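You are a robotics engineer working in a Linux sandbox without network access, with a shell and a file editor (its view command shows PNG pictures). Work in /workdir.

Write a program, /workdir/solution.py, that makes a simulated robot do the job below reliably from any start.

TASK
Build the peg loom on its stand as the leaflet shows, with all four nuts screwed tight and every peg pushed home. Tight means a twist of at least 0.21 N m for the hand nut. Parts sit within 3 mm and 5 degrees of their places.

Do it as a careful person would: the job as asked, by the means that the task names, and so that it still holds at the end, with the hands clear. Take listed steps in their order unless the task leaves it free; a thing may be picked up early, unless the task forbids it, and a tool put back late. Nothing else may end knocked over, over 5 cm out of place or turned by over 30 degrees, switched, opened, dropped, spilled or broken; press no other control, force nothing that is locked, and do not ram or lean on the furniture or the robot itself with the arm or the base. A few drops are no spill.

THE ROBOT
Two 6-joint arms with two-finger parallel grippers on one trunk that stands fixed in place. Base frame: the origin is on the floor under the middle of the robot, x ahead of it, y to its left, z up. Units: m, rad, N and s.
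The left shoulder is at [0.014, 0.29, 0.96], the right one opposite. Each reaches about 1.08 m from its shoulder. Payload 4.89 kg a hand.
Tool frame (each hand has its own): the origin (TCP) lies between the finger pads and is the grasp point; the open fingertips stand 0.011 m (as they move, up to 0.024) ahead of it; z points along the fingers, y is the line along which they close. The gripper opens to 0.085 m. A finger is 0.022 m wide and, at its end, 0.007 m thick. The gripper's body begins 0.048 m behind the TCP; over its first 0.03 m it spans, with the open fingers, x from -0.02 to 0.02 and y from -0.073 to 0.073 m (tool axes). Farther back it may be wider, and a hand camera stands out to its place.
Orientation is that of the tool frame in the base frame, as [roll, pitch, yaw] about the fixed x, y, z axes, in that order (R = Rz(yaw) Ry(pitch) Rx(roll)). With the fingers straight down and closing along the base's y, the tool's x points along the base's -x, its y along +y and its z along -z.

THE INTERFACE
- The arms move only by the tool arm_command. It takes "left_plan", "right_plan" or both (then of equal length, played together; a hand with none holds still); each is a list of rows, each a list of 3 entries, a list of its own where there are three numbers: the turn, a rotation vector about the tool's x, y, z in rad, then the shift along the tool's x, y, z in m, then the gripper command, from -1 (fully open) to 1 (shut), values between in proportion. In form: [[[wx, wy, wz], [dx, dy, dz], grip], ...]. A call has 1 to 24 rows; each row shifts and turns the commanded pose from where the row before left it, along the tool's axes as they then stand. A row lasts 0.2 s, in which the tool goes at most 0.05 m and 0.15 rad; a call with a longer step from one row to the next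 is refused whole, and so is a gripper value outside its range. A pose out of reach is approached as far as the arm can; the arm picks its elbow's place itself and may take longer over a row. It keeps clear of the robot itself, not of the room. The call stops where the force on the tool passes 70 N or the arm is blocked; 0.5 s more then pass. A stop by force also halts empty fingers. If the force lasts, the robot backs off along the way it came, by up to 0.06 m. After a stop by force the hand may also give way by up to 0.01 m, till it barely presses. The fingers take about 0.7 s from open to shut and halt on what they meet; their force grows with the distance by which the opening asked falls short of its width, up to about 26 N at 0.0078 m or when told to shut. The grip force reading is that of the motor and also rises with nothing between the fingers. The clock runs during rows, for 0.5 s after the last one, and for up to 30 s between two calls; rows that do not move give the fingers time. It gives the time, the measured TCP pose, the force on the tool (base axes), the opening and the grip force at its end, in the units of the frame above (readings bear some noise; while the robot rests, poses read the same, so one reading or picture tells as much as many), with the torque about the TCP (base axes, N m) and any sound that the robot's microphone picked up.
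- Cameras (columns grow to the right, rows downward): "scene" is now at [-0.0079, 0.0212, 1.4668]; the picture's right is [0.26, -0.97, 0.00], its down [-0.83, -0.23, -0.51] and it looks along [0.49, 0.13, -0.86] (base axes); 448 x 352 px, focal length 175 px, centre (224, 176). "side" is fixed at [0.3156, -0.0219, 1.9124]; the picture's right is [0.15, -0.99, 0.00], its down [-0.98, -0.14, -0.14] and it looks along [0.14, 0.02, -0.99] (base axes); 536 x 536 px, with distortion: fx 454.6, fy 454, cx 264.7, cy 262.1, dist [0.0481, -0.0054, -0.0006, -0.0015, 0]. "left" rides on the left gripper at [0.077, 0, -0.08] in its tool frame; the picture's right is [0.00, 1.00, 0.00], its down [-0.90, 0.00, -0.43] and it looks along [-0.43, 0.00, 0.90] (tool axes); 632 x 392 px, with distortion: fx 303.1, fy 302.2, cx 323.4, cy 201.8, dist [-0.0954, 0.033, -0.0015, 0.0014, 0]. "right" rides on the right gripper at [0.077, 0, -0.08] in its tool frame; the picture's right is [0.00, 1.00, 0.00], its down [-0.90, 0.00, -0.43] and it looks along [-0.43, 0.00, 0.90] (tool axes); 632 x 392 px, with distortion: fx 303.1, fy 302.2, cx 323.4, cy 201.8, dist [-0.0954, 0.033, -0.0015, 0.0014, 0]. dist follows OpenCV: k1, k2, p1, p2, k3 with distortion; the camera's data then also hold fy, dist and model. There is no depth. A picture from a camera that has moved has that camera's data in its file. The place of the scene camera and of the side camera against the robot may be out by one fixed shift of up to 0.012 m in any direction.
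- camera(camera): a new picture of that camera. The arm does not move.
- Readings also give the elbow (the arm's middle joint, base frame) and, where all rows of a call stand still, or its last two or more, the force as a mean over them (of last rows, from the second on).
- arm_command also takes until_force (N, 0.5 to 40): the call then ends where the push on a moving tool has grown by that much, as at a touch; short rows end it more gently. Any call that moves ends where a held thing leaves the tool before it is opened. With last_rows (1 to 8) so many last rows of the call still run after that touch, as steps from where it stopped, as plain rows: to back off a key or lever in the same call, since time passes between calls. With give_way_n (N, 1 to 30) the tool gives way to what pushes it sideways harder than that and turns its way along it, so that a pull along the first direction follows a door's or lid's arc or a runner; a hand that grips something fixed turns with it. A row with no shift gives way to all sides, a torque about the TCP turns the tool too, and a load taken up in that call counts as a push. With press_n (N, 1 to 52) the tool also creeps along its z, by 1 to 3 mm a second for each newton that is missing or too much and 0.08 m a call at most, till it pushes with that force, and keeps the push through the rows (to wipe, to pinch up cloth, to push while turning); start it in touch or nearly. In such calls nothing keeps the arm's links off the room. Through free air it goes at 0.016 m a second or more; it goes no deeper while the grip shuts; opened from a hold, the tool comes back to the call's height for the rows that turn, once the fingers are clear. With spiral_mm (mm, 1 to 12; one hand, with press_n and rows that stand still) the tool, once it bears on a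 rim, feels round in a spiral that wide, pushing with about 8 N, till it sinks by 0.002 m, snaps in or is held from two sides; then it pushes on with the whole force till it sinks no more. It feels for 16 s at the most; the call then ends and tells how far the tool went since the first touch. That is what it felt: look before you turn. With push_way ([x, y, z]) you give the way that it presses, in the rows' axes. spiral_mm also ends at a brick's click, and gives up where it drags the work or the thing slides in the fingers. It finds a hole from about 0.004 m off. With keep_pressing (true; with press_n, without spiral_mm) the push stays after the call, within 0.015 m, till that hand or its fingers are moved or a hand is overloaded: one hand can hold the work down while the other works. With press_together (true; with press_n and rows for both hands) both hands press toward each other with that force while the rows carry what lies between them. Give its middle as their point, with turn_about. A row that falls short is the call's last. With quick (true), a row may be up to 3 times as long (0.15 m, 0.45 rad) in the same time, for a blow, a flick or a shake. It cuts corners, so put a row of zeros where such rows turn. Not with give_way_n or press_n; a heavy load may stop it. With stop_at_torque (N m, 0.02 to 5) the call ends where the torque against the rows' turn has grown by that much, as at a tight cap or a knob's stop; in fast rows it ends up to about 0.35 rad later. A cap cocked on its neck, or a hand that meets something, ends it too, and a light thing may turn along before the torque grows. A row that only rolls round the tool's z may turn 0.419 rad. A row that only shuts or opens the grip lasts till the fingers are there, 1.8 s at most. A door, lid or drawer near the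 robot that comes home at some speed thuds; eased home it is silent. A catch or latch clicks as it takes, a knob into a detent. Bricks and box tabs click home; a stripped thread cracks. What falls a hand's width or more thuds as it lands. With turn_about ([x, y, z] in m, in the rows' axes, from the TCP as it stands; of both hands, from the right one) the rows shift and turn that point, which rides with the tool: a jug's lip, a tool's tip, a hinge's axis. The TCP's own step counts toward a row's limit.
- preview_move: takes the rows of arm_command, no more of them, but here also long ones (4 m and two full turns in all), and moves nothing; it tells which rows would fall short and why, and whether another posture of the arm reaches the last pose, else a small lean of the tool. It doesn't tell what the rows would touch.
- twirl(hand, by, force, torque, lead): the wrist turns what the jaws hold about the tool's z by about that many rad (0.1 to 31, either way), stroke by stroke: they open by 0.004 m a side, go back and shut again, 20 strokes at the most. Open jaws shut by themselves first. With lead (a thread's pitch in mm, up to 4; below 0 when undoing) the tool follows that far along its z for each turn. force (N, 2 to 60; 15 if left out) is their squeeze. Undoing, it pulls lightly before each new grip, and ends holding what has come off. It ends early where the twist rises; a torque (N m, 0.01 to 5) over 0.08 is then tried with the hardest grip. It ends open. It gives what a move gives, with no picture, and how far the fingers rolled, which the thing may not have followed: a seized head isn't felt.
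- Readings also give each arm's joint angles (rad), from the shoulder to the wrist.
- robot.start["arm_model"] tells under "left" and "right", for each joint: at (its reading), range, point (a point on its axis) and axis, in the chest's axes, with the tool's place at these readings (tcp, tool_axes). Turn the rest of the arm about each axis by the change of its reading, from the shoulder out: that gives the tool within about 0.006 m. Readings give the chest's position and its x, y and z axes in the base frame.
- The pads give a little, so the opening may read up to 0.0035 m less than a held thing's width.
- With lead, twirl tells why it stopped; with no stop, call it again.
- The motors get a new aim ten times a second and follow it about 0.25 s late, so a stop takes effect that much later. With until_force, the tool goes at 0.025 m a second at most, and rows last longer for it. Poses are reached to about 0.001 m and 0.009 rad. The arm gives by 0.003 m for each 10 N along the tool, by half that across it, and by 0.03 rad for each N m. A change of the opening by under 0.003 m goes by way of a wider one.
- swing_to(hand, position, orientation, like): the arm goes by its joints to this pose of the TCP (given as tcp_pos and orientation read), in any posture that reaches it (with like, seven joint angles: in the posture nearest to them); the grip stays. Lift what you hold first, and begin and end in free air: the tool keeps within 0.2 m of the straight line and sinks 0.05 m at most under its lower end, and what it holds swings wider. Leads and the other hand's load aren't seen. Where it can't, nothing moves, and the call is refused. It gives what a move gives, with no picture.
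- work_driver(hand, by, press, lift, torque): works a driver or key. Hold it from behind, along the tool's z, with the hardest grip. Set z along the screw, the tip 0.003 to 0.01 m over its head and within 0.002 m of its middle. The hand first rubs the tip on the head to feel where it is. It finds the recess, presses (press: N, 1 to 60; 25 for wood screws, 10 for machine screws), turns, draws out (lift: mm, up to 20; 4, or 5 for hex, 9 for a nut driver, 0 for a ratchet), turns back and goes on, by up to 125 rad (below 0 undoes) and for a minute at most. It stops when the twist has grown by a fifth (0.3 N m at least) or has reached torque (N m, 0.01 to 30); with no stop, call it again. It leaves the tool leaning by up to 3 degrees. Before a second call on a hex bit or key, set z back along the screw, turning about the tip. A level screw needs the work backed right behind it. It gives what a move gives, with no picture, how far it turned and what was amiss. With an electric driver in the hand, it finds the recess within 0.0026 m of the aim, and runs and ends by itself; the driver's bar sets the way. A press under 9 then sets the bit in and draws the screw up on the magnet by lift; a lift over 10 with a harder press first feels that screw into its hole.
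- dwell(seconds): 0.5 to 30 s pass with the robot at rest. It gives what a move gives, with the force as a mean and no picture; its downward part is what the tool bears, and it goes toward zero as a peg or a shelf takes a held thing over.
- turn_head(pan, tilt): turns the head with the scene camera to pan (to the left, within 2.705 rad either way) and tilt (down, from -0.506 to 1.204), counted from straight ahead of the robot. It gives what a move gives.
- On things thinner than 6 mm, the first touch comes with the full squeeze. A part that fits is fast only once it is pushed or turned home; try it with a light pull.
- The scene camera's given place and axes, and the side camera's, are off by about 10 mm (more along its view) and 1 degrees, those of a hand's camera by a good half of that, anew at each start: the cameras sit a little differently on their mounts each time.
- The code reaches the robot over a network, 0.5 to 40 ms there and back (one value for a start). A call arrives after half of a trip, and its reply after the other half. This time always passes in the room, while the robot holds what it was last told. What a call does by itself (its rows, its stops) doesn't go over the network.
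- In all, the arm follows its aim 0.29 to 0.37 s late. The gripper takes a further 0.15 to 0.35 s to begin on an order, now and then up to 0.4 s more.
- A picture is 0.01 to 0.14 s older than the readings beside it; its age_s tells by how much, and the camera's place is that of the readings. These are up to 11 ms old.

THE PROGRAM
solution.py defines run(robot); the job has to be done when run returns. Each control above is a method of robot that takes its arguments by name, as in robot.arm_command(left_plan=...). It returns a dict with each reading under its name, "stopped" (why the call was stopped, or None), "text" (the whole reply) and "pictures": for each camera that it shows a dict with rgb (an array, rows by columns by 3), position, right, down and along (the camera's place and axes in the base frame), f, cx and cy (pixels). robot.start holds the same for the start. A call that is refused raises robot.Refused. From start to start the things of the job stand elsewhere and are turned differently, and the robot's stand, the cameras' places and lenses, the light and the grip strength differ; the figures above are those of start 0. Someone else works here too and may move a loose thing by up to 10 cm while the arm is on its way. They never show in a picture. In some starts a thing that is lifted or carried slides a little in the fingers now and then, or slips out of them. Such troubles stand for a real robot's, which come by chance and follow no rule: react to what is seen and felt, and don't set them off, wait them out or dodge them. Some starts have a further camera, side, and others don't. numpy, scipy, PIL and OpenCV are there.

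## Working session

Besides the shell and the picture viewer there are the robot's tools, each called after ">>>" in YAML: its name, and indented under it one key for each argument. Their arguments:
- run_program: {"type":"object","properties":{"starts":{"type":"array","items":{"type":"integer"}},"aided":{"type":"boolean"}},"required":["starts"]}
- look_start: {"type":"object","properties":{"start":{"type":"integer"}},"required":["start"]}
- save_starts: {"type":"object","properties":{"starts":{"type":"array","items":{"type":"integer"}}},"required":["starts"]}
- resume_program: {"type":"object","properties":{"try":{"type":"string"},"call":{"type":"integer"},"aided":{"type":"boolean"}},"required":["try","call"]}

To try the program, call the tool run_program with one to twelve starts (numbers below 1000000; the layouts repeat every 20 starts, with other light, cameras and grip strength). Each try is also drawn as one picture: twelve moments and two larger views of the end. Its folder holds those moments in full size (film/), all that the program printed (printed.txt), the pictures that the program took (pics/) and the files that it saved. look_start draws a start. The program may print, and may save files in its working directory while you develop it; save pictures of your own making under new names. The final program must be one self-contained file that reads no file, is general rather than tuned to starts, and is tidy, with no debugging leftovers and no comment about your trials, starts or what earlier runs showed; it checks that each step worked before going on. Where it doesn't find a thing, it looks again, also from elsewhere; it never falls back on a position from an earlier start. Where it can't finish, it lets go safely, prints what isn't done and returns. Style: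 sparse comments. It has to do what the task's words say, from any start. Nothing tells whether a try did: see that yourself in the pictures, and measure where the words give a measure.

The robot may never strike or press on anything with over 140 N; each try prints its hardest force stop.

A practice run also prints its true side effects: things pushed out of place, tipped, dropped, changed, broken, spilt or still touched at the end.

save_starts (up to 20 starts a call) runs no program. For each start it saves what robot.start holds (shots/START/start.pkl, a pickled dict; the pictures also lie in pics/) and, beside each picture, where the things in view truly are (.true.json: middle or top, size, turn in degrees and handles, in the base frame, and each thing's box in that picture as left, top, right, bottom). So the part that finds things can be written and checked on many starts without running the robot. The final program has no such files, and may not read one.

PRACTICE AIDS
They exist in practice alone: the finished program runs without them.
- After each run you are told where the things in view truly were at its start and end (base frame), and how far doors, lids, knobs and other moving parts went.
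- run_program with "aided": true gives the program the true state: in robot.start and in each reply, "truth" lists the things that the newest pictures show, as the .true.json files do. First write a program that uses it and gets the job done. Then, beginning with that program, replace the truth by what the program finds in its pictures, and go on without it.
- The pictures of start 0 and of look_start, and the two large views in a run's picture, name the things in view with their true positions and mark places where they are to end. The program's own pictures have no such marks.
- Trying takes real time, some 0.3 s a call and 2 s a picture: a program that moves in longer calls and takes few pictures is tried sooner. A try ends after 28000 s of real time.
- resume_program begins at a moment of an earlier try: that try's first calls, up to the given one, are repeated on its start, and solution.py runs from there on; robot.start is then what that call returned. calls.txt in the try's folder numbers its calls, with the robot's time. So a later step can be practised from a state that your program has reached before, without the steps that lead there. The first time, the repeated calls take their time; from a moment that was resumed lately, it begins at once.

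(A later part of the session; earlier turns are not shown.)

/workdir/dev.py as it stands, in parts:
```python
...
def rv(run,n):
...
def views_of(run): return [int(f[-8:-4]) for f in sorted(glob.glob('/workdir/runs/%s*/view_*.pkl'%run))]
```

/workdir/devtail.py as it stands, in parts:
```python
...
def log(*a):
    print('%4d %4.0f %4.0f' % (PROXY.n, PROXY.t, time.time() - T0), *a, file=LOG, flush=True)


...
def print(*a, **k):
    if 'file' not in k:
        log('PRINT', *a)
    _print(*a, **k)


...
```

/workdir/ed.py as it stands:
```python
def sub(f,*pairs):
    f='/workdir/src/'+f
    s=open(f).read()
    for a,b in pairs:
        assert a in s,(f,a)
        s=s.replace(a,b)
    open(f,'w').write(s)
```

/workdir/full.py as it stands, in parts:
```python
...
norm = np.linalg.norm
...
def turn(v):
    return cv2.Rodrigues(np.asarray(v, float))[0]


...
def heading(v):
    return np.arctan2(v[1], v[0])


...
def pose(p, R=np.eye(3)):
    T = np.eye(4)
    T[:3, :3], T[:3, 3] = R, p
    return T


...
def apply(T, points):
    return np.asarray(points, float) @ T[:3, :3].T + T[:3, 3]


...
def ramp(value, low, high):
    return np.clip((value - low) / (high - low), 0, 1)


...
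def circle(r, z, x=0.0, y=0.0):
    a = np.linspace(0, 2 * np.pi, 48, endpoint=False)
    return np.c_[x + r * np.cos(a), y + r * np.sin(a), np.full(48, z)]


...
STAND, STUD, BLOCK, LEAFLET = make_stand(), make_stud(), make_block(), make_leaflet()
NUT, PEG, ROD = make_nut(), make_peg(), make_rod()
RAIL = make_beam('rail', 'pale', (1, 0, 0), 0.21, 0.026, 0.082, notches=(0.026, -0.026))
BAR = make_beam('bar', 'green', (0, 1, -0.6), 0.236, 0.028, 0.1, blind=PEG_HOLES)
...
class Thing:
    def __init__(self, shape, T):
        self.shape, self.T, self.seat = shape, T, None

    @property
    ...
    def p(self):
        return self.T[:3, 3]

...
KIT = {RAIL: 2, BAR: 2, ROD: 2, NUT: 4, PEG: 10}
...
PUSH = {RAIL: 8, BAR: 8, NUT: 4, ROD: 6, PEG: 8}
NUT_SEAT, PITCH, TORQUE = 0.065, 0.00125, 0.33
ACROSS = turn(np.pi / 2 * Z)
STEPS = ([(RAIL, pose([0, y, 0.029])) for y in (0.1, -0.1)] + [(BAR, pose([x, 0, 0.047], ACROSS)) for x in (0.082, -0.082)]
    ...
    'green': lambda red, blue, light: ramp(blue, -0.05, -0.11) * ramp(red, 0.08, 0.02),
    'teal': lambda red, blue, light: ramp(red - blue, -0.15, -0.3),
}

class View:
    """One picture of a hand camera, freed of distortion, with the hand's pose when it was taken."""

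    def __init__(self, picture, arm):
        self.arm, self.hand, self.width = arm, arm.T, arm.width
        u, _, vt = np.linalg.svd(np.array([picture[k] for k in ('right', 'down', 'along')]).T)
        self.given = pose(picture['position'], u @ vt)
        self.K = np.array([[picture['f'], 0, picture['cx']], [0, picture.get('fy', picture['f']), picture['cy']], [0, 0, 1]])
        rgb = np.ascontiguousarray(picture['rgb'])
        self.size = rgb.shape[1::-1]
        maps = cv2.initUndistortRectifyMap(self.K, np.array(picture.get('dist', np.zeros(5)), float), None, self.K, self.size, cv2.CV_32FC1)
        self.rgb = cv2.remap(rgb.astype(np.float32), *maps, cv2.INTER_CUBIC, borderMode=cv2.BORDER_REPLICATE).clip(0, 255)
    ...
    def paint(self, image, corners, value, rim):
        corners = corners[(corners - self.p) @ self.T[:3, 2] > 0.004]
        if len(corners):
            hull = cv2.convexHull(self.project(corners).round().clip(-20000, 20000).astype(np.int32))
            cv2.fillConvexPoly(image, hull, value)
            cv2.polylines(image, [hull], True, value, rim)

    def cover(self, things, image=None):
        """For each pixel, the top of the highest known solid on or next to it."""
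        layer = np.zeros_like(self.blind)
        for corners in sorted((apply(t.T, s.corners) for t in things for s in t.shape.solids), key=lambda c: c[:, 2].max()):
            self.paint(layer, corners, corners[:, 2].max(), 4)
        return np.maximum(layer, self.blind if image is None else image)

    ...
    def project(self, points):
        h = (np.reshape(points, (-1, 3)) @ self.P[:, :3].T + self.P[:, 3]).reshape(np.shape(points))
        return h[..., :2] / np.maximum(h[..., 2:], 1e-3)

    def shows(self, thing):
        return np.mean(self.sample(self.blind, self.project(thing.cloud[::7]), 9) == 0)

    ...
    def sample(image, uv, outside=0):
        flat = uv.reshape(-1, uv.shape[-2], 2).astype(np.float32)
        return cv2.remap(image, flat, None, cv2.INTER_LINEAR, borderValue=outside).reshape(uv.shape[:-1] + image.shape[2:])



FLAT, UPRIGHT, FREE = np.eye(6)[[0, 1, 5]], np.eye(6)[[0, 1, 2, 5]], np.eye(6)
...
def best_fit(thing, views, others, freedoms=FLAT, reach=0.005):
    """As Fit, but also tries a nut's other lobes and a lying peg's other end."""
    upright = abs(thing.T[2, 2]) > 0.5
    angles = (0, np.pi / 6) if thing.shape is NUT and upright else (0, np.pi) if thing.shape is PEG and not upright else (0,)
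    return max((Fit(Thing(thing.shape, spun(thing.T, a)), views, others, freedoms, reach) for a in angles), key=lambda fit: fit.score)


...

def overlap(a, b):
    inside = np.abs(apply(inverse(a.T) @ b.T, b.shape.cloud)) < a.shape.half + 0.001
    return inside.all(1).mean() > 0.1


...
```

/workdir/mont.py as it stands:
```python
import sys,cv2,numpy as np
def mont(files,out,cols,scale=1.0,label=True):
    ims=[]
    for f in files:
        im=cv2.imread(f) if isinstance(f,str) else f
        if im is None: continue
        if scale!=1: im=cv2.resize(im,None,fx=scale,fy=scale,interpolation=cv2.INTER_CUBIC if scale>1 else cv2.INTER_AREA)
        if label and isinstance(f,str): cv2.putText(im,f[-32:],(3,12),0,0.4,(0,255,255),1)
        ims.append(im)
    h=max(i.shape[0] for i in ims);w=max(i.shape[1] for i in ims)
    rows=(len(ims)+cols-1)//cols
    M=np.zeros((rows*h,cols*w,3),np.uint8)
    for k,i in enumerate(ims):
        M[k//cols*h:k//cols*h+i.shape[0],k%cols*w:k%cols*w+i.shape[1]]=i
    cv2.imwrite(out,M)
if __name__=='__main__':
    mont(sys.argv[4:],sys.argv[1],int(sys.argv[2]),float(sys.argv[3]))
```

```bash
cd /workdir && grep -v -E "look|survey|loom" runs/029_start0/log.txt | cut -c1-120 | head -70; ls runs/029_start0 runs/032_start0 | grep -v pkl; sed -n 738,744p runs/032_start0/calls.txt
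```

```text
 163    0  109 install nut [ 82. 100.] built 4 loose ro ro nu nu nu nu pe pe pe pe pe pe pe pe pe pe 
 163    0  109 take left nut at [419.62 -82.57 749.09] slack 0.014
 173  331  119    stop: stopped in row 9 (left hand): the held thing left the tool; the commanded pose is now the measur
 173  331  119    sound: ['heard: thud']
 173  331  119  ! install stopped in row 9 (left hand): the held thing left the tool; the commanded pose is now the meas
 173  331  119 PRINT trying again: stopped in row 9 (left hand): the held thing left the tool; the commanded pose is now
 173  331  119 recover 
 174  333  120 search 
 181  346  129 update 
 181  346  133 install nut [ 82. 100.] built 4 loose ro ro nu nu nu pe pe pe pe pe pe pe pe pe pe nu 
 181  346  134 take left nut at [427.36 -69.14 749.09] slack 0.014
 192  372  150    hold q0.50 m0.71 n73 [-0.    0.   -0.05  0.  ]
 192  372  150    guide q0.57 m0.50 n18 [ -0.61  -0.46 -13.51]
 198  382  158    above  [-0.01 -0.25  1.06 -4.9  -2.81]
 200  386  163    insert  [ 0.29 -0.05  7.45 -1.3   0.8   5.2 ]
 201  390  168    first turn  [1.79 0.25 6.65 5.   2.5  0.4  5.1 ]
 209  402  178    seated q0.84 m0.90 n67 [-0.34  0.46  0.  ]
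 209  402  178 tighten 
 209  402  178 take left nut at [574.05 211.29 811.69] slack 0.014
 223  430  194    stroke 0  [ 1.44 -0.   -0.5   5.53  5.4   0.02  3.5   1.2   1.7 ]
 228  442  203    stroke 0  [ 1.14  0.5  -2.4   4.45  5.4   0.01  0.7   0.6  -0.3 ]
 233  455  211    stroke 0  [-1.96 -0.7  -3.1   3.38  5.41 -0.01 -4.9  -0.9   4.  ]
 240  470  223    stroke 0  [ 1.64  0.5  -4.2   2.3   5.39  0.03  3.6   0.2   2.5 ]
 248  489  240    stroke 0  [-1.36  0.2  -5.1   1.23  5.4  -0.01 -2.8   0.3   0.1 ]
 254  504  253    stroke 0  [-0.96  0.3  -6.3   0.15  5.4   0.02  0.8   3.7  -0.1 ]
 260  515  260    stop: stopped in row 3 (left hand): the torque grew by the amount asked; the commanded pose is now the
 260  515  260    stroke 1  [-0.46 -0.4  -6.2   0.06  0.49 -0.11  1.2   0.5   0.2 ]
 261  516  261    stop: stopped in row 2 (left hand): the torque grew by the amount asked; the commanded pose is now the
 261  516  261    stroke 1  [-0.56 -0.3  -6.2   0.05  0.02 -0.15  0.    1.1   0.8 ]
 262  517  262    stop: stopped in row 2 (left hand): the torque grew by the amount asked; the commanded pose is now the
 262  517  262    stroke 1  [-0.26 -0.2  -6.2   0.04  0.07 -0.23  0.5   1.    0.3 ]
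 263  518  263    stop: stopped in row 2 (left hand): the torque grew by the amount asked; the commanded pose is now the
 263  518  263    stroke 1  [-0.66 -0.1  -6.2   0.04  0.01 -0.2  -0.5   1.9   0.3 ]
 264  518  264    stop: stopped in row 2 (left hand): the torque grew by the amount asked; the commanded pose is now the
 264  518  264    stroke 1  [-0.86 -0.5  -6.5   0.02  0.07 -0.23 -1.2   0.4  -0.2 ]
 265  519  266    stop: stopped in row 2 (left hand): the torque grew by the amount asked; the commanded pose is now the
 265  519  266    stroke 1  [-0.56 -0.3  -6.5   0.02  0.   -0.29  0.9   1.   -0.2 ]
 266  520  267    stop: stopped in row 2 (left hand): the torque grew by the amount asked; the commanded pose is now the
 266  520  267    stroke 1  [-0.76 -0.   -6.5   0.02  0.01 -0.31 -0.3   1.9   0.6 ]
 267  521  268    stop: stopped in row 2 (left hand): the torque grew by the amount asked; the commanded pose is now the
 267  521  268    stroke 1  [-1.16  0.1  -6.5   0.    0.08 -0.28 -0.1   1.1   0.8 ]
 268  522  269    stop: stopped in row 2 (left hand): the torque grew by the amount asked; the commanded pose is now the
 268  522  269    stroke 1  [-1.26  0.3  -6.6   0.01 -0.   -0.38 -2.6   1.4  -0.1 ]
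 269  522  270    stop: stopped in row 2 (left hand): the torque grew by the amount asked; the commanded pose is now the
 269  522  270    stroke 1  [-1.36  0.1  -6.6   0.    0.02 -0.38 -0.3  -0.3  -0.2 ]
 270  523  271    stop: stopped in row 2 (left hand): the torque grew by the amount asked; the commanded pose is now the
 270  523  271    stroke 1  [-1.26  0.4  -6.7   0.    0.05 -0.38 -1.5   1.8  -0.6 ]
 271  524  272    stop: stopped in row 2 (left hand): the torque grew by the amount asked; the commanded pose is now the
 271  524  272    stroke 1  [-1.66  0.2  -6.8   0.    0.01 -0.43 -1.5   0.3   1.6 ]
 272  525  273    stop: stopped in row 2 (left hand): the torque grew by the amount asked; the commanded pose is now the
 272  525  273    stroke 1  [-1.96  0.4  -6.9   0.    0.07 -0.43 -1.3   1.1   0.4 ]
 273  526  274    stop: stopped in row 2 (left hand): the torque grew by the amount asked; the commanded pose is now the
 273  526  274    stroke 1  [-2.36  0.9  -7.1   0.    0.   -0.52 -2.7   1.9   0.4 ]
 274  527  275    stop: stopped in row 2 (left hand): the torque grew by the amount asked; the commanded pose is now the
 274  527  275    stroke 1  [-2.66  0.9  -7.3   0.    0.07 -0.35 -3.8   2.4   0.9 ]
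 275  528  276    stop: stopped in row 2 (left hand): the torque grew by the amount asked; the commanded pose is now the
 275  528  276    stroke 1  [-1.76  1.5  -6.6   0.    0.07  0.05 -0.4   5.    2.1 ]
 281  537  282  ! tighten the nut does not get tight
 281  537  282 PRINT trying again: the nut does not get tight
 281  537  282 recover 
 282  539  283 search 
 290  553  292 update 
 290  553  301 tighten 
 290  553  301 take left nut at [571.7  185.29 805.09] slack 0.014
 300  579  317    stop: stopped in row 2 (left hand): the torque grew by the amount asked; the commanded pose is now the
 300  579  317    stroke 1  [ 0.55 -0.07 -0.1   0.    0.02 -0.22 -0.8   1.2  -0.6 ]
 301  580  318    stop: stopped in row 2 (left hand): the torque grew by the amount asked; the commanded pose is now the
 301  580  318    stroke 1  [ 0.45  0.03 -0.1   0.    0.05 -0.22 -0.4   0.8   0.  ]
 302  581  319    stop: stopped in row 2 (left hand): the torque grew by the amount asked; the commanded pose is now the
 302  581  319    stroke 1  [ 0.35  0.03  0.    0.   -0.01 -0.22 -0.1   0.4  -0.7 ]
runs/029_start0:
calls.txt
film
film.png
log.txt
pics
printed.txt
solution.py

runs/032_start0:
calls.txt
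film
film.png
log.txt
pics
printed.txt
solution.py
738 1336.2 s arm_command
739 1337.7 s arm_command
740 1339.3 s arm_command
741 1341.0 s arm_command
742 1341.2 s preview_move
743 1344.8 s arm_command
744 1346.7 s arm_command
```

```bash
cd /workdir && cat > t12.py <<'E'
from dev import *
cols={'stand':(0,0,160),'rail':(0,220,255),'bar':(0,200,0),'rod':(0,100,255),'peg':(255,0,255),'nut':(255,255,255),'block':(255,200,0),'rack':(128,128,128)}
panels=[]
for run in ('032_start2','032_start0','030_start5'):
    im=np.zeros((420,600,3),np.uint8);im2=im.copy();S={k:[] for k in cols}
    for n in views_of(run)[18:][::2]:
        v,things,ld=rv(run,n)
        if not things: continue
        for t in things:
            if t.shape.name not in cols: continue
            m=np.zeros(v.blind.shape,np.float32)
            for s in t.shape.solids[:3]: v.paint(m,apply(t.T,s.corners),1,1)
            m=cv2.erode(m,np.ones((5,5)))>0
            m&=v.cover([o for o in things if o is not t and o.shape is not LEAFLET])<t.p[2]
            c=v.plain[m][::7]
            S[t.shape.name].append(np.c_[np.log(c[:,0]/c[:,1]),np.log(c[:,2]/c[:,1]),np.log(c[:,1])])
    for k in cols:
        a=np.concatenate(S[k]);print(run,k,len(a),np.percentile(a,[10,50,90],axis=0).T.round(2).tolist())
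        for r,b,l in a[np.random.default_rng(0).integers(len(a),size=1500)]:
            cv2.circle(im,(int(200+r*400),int(100-b*400)),0,cols[k]);cv2.circle(im2,(int(200+r*400),int(120-l*150)),0,cols[k])
    panels.append(np.vstack([im,im2]))
cv2.imwrite('v/a.png',np.hstack(panels))
E
python t12.py
```

```text
032_start2 stand 37129 [[0.32, 0.42, 0.47], [-0.21, -0.14, -0.03], [-0.87, -0.16, 0.17]]
032_start2 rail 28793 [[0.08, 0.21, 0.36], [-0.23, -0.13, 0.09], [-0.28, 0.37, 0.53]]
032_start2 bar 41989 [[-0.12, -0.08, -0.02], [-0.35, -0.24, -0.18], [-0.51, 0.25, 0.54]]
032_start2 rod 6384 [[0.33, 0.52, 0.69], [-0.48, -0.37, -0.28], [-0.29, 0.03, 0.23]]
032_start2 peg 2011 [[0.2, 0.33, 0.37], [-0.26, -0.21, -0.14], [-0.4, 0.09, 0.44]]
032_start2 nut 9309 [[0.08, 0.13, 0.3], [-0.3, -0.01, 0.15], [-0.5, 0.35, 0.75]]
032_start2 block 40290 [[-0.63, -0.5, -0.37], [0.14, 0.15, 0.17], [-0.52, 0.23, 0.51]]
032_start2 rack 5134 [[0.15, 0.34, 0.43], [-0.3, -0.24, -0.12], [-0.55, 0.08, 0.34]]
032_start0 stand 43439 [[0.33, 0.41, 0.45], [-0.21, -0.12, -0.04], [-0.87, -0.08, 0.11]]
032_start0 rail 32909 [[0.12, 0.28, 0.37], [-0.24, -0.15, -0.0], [-0.31, 0.36, 0.58]]
032_start0 bar 43263 [[-0.13, -0.1, -0.06], [-0.31, -0.26, -0.2], [-0.25, 0.26, 0.43]]
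032_start0 rod 8453 [[0.46, 0.59, 0.68], [-0.45, -0.34, -0.21], [-0.26, -0.01, 0.2]]
032_start0 peg 2450 [[0.25, 0.33, 0.37], [-0.24, -0.21, -0.15], [-0.34, 0.01, 0.42]]
032_start0 nut 8692 [[0.08, 0.13, 0.24], [-0.26, 0.02, 0.16], [-0.36, 0.41, 0.61]]
032_start0 block 23553 [[-0.54, -0.41, -0.26], [0.13, 0.14, 0.16], [-0.61, 0.2, 0.31]]
032_start0 rack 6375 [[0.29, 0.38, 0.42], [-0.27, -0.22, -0.16], [-0.48, 0.01, 0.22]]
030_start5 stand 68402 [[0.33, 0.41, 0.48], [-0.21, -0.14, -0.04], [-0.91, -0.2, 0.09]]
030_start5 rail 57060 [[0.1, 0.28, 0.37], [-0.23, -0.15, 0.02], [-0.32, 0.29, 0.52]]
030_start5 bar 86832 [[-0.12, -0.09, -0.05], [-0.33, -0.25, -0.18], [-0.4, 0.25, 0.46]]
030_start5 rod 12773 [[0.36, 0.6, 0.7], [-0.46, -0.37, -0.24], [-0.37, 0.05, 0.42]]
030_start5 peg 3308 [[0.17, 0.31, 0.38], [-0.27, -0.21, -0.13], [-0.44, 0.02, 0.45]]
030_start5 nut 10090 [[0.05, 0.1, 0.22], [-0.24, 0.01, 0.13], [-0.29, 0.42, 0.72]]
030_start5 block 28679 [[-0.55, -0.44, -0.29], [0.1, 0.14, 0.16], [-0.59, 0.19, 0.34]]
030_start5 rack 6155 [[0.17, 0.33, 0.42], [-0.29, -0.24, -0.11], [-0.64, 0.05, 0.41]]
```

View /workdir/v/a.png

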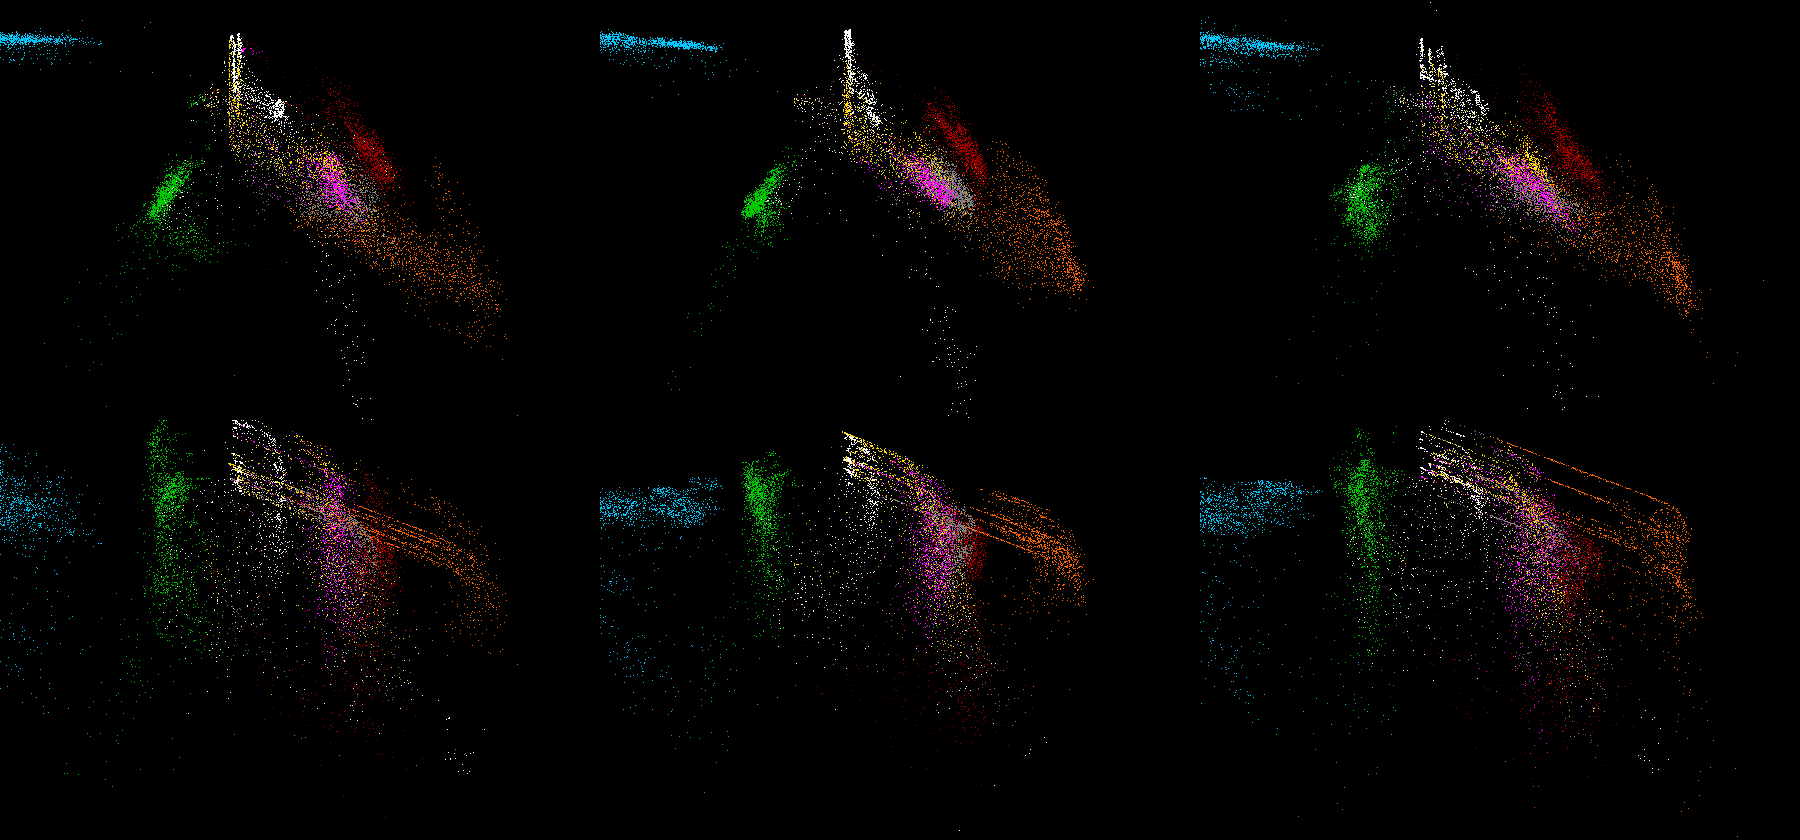

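```bash
cd /workdir && cp -r src src_bak1 && python - <<'E'
from ed import sub
sub('aa_shapes.py',
("""        self.shape, self.T, self.seat = shape, T, None
""","""        self.shape, self.T, self.seat, self.astray = shape, T, None, False

    @property
    def axis(self):
        return self.T[:3, 0 if self.shape.long else 2]
"""),
("""NUT_SEAT, PITCH, TORQUE = 0.065, 0.00125, 0.33
""","""HOME = {RAIL: 0.0035, BAR: 0.0035, NUT: 0.0079, ROD: 0.0035, PEG: 0.0025}
HUE = {RAIL: 'tan', BAR: 'green', NUT: 'ivory', ROD: 'orange', PEG: 'tan'}
NUT_SEAT, PITCH, TORQUE, FACET = 0.065, 0.00125, 0.33, np.pi / 6
"""))
sub('b_view.py',
("""    'teal': lambda""","""    'tan': lambda red, blue, light: ramp(red, 0.03, 0.08) * ramp(red + blue, 0.24, 0.17) * ramp(red - blue, 0.8, 0.65),
    'ivory': lambda red, blue, light: ramp(red, 0.03, 0.08) * ramp(red - blue, 0.38, 0.26),
    'orange': lambda red, blue, light: ramp(red, 0.2, 0.3) * ramp(0.4 * red - blue, 0.36, 0.44),
    'teal': lambda"""),
("""}

class View""","""}


class View"""))
sub('bb_fit.py',
("""def overlap(a, b):""","""def colour_volume(colour, views, others, cells):
    \"\"\"How much the views agree that each cell holds a colour which no known thing accounts for.\"\"\"
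    votes, count = 0, 0
    for view in views:
        uv, mask = view.project(cells), view.mask(colour)
        alike = [t for t in others if view.sample(mask, view.project(t.cloud)).mean() > 0.25 * view.shows(t)]
        match, fresh = view.sample(mask, uv), view.sample(view.cover(alike), uv) == 0
        visible = view.sample(view.cover(others), uv, 9) < cells[..., 2] + 0.003
        votes, count = votes + visible * (match * fresh - 1.5 * (1 - match)), count + visible
    return np.float32(votes / np.maximum(count, 2.5))


def best_line(volume, length, slope):
    \"\"\"The stretch of that length on which a volume is highest, as its mean, middle and direction, all in cells.\"\"\"
    rng, sure = np.random.default_rng(0), np.argwhere(volume > max(0.5 * volume.max(), 0.2))
    if not len(sure):
        return 0, 0 * X, X
    first, second = sure[rng.integers(len(sure), size=(2, 4000))]
    middle, way = first + 0.0, np.where(norm(second - first, axis=1)[:, None] < length, second - first, 0) + rng.normal(0, 0.5, first.shape)
    for spread in (0, 2, 1, 0.5, 0.3):
        way = way / norm(way[:, :2], axis=1)[:, None]
        way[:, 2] = way[:, 2].clip(-slope, slope)
        way = way / norm(way, axis=1)[:, None]
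        points = middle[:, None] + way[:, None] * np.linspace(-0.5, 0.5, 25)[:, None] * length
        means = ndimage.map_coordinates(volume, points.T, order=1, cval=-1).mean(0) - 0.1 * np.abs(way[:, 2])
        best = np.argsort(-means)[:40]
        result = means[best[0]], middle[best[0]], way[best[0]]
        middle, way = np.tile(middle[best], (40, 1)), np.tile(way[best], (40, 1))
        middle = middle + rng.normal(0, spread or 1, middle.shape) + way * rng.normal(0, length * (spread or 3) / 15, (len(way), 1))
        way = way + rng.normal(0, 2 * (spread or 1) / length, way.shape)
    return result


def find_astray(shape, views, others, table, centre):
    \"\"\"A part that lies on or against other things, and how sure that is.\"\"\"
    pitch, radius = (0.004, 0.28) if shape.long else (0.003, 0.18)
    steps = np.arange(-radius, radius, pitch)
    cells = np.stack(np.meshgrid(centre[0] + steps, centre[1] + steps, table + np.arange(0.001, 0.1, pitch), indexing='ij'), -1)
    volume = ndimage.gaussian_filter(colour_volume(HUE[shape], views, others, cells), 0.3 * shape.half.min() / pitch, mode='nearest')
    mean, middle, way = best_line(volume, 1.8 * shape.half.max() / pitch, 1.5 if shape is PEG else 0.5)
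    if mean < 0.15:
        return None, 0
    along = turn(heading(way) * Z) @ turn(-np.arcsin(way[2]) * Y)
    turns = {PEG: (np.pi / 2 * Y, -np.pi / 2 * Y), ROD: [0 * X], NUT: (0 * X, np.pi / 2 * X)}.get(shape, np.arange(4)[:, None] * np.pi / 2 * X)
    rough = [Thing(shape, pose(cells[0, 0, 0] + pitch * middle, along @ turn(v))) for v in turns]
    fit = max((best_fit(thing, views, others, FREE, 0.008) for thing in rough), key=lambda f: f.score)
    part = Thing(shape, fit.T) if fit.good else rough[0]
    part.astray = True
    return part, mean + 0.5 * fit.good


def overlap(a, b):"""))
E
cat > t13.py <<'E'
from dev import *
import full
def group(run,a,b):
    R=[rv(run,n) for n in views_of(run) if a<=n<=b]
    return [r[0] for r in R],R[-1][1]
if __name__=='__main__':
  for run,a,b in (('030_start5',202,207),('030_start0',622,627),('032_start0',745,753),('032_start2',779,784)):
    V,things=group(run,a,b);table=things[0].p[2];c=things[0].p
    print(run,len(V))
    for shape in KIT:
        t0=time.time();p,s=find_astray(shape,V,things,table,c);print('  none',shape.name,'%.2f'%s,p and np.round(1000*(p.p-c)),'%.1fs'%(time.time()-t0))
        for t in sorted((t for t in things if t.shape is shape),key=lambda t:norm(t.p-c))[:2]:
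            p,s=find_astray(shape,V,[o for o in things if o is not t],table,c if norm(t.p-c)<0.15 else t.p)
            print('       ',shape.name,np.round(1000*(t.p-c)),'%.2f'%s,p and (np.round(1000*(p.p-t.p),1),round(float(np.degrees(np.arccos(min(1,abs(p.axis@t.axis))))),1),round(float(p.T[2,2]),2)))
E
python t13.py
```

```text
030_start5 3
  none rail 0.76 [164. -79.   2.] 0.9s
        rail [  5. 100.  29.] 0.76 (array([ 158.8, -179.1,  -27.3]), 85.8, 0.11)
        rail [  -5. -100.   29.] 0.77 (array([169.3,  30.3, -29.6]), 85.6, 0.1)
  none bar 0.00 None 0.2s
        bar [150. 201.   9.] 1.50 (array([ 0.2, -0. ,  0.5]), 0.2, 1.0)
        bar [ 12. 384.   9.] 1.25 (array([ 0.3, -1.2,  1. ]), 0.2, 1.0)
  none rod 0.00 None 0.3s
        rod [-179.    9.   18.] 0.00 None
        rod [-222.   14.   18.] 0.82 (array([-8.3, -7.7, -5.3]), 18.9, 0.97)
  none nut 0.58 [149.  -3.   7.] 0.5s
        nut [-171. -149.    9.] 0.18 (array([-132.6,  129.3,   -1.3]), 26.2, 0.9)
        nut [-129. -366.    9.] 0.00 None
  none peg 1.14 [156.  -0.  16.] 0.4s
        peg [  43. -157.   19.] 0.64 (array([104.5, 159.4,  -4.9]), 42.1, 0.74)
        peg [  90. -191.   19.] 0.59 (array([-56.3, 132. ,  -8.1]), 54.5, -0.58)
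030_start0 3
  none rail 0.00 None 0.2s
        rail [  8. 100.  29.] 0.00 None
        rail [  -8. -100.   29.] 0.20 (array([ 25.9, -48.2, -26.8]), 0.7, 1.0)
  none bar 0.00 None 0.2s
        bar [-82.   7.  47.] 0.57 (array([-4.6,  3.7,  1.6]), 26.9, 0.89)
        bar [82. -7. 47.] 0.59 (array([-0.7, 27.7,  2.4]), 34.1, 0.89)
  none rod 0.00 None 0.2s
        rod [-181.   51.   18.] 0.95 (array([-0.3, -2. ,  1. ]), 0.9, 1.0)
        rod [  0. 225.   6.] 1.48 (array([-0.8, -0.2,  1.4]), 0.4, 0.96)
  none nut 0.00 None 0.2s
        nut [90. 93. 65.] 0.40 (array([16.2, -3.7, -3.6]), 26.6, 0.89)
        nut [  74. -106.   65.] 0.00 None
  none peg 0.00 None 0.2s
        peg [ -69. -253.   19.] 0.00 None
        peg [-110. -273.   19.] 0.00 None
032_start0 3
  none rail 0.00 None 0.2s
        rail [  -6. -100.   29.] 0.00 None
        rail [  6. 100.  29.] 0.15 (array([ -3.5,  32.3, -20.8]), 5.1, 1.0)
  none bar 0.00 None 0.2s
        bar [82. -5. 47.] 0.46 (array([-13.6, -11.3,   1.1]), 33.4, 0.9)
        bar [-82.   5.  47.] 1.34 (array([-0.8,  0.8,  2. ]), 1.2, -1.0)
  none rod 0.00 None 0.2s
        rod [-140.   49.   18.] 1.09 (array([0. , 0.5, 1.8]), 0.5, 1.0)
        rod [-184.   49.   18.] 1.08 (array([-0.1,  0.6,  1. ]), 0.5, 1.0)
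  none nut 1.26 [-144. -178.    9.] 0.6s
        nut [  75. -105.   65.] 1.25 (array([-220. ,  -73. ,  -55.8]), 3.3, 1.0)
        nut [-75. 105.  65.] 1.26 (array([ -69. , -282.9,  -55.7]), 3.1, 1.0)
  none peg 0.00 None 0.2s
        peg [ -71. -255.   19.] 1.39 (array([  0.9,  -1.9, -11.4]), 14.6, 0.97)
        peg [-112. -274.   19.] 0.90 (array([-0.3, -0.3,  6.6]), 33.7, -0.83)
032_start2 3
  none rail 0.00 None 0.2s
        rail [-97.  24.  29.] 0.00 None
        rail [ 97. -24.  29.] 0.00 None
  none bar 0.00 None 0.2s
        bar [20. 80. 47.] 0.69 (array([  7.8, -26.6,  18. ]), 9.9, 0.13)
        bar [-20. -80.  47.] 0.43 (array([  8.3,  -0.3, -11.5]), 19.8, 0.95)
  none rod 0.00 None 0.2s
        rod [-177.  -42.   18.] 0.00 None
        rod [-219.  -29.   18.] 0.00 None
  none nut 0.31 [-174.  -55.    1.] 0.6s
        nut [-77. 104.  65.] 0.31 (array([ -96.6, -159.4,  -63.6]), 0.3, 1.0)
        nut [117.  55.  65.] 0.31 (array([-290.5, -110.6,  -63.6]), 0.3, 1.0)
  none peg 1.02 [98. 45. 11.] 0.5s
        peg [  87. -204.   19.] 1.18 (array([-0.5,  0.1, -2.2]), 1.3, 1.0)
        peg [ -97. -257.   19.] 1.20 (array([-90.1, -19.4,  -9.7]), 9.8, 0.99)
```

```bash
cd /workdir && cat > t14.py <<'E'
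from t13 import *
rows=[]
for run,a,b,shape in (('030_start5',202,207,RAIL),('030_start0',622,627,BAR),('032_start2',779,784,ROD)):
    V,things=group(run,a,b);table=things[0].p[2];c=things[0].p
    t=min((t for t in things if t.shape is shape),key=lambda t:norm(t.p-c));others=[o for o in things if o is not t]
    row=[]
    for v in V:
        im=bgr(v).astype(float);m=v.mask(HUE[shape])[...,None];cov=(v.cover(others)>0)[...,None]
        im=im*(1-0.45*cov)*(1-0.5*m)+m*0.5*np.array([255,0,255]);row.append(cv2.resize(im.astype(np.uint8),(506,314)))
    steps=np.arange(-0.28,0.28,0.004)
    cells=np.stack(np.meshgrid(c[0]+steps,c[1]+steps,table+np.arange(0.001,0.1,0.004),indexing='ij'),-1)
    vol=colour_volume(HUE[shape],V,others,cells).max(2)[::-1,::-1]
    row.append(cv2.resize(cv2.cvtColor(np.uint8((vol.clip(-1,1)+1)*127),cv2.COLOR_GRAY2BGR),(314,314)))
    rows.append(np.hstack(row))
cv2.imwrite('v/a.png',np.vstack(rows))
E
python t14.py
```

```text
(no output)
```

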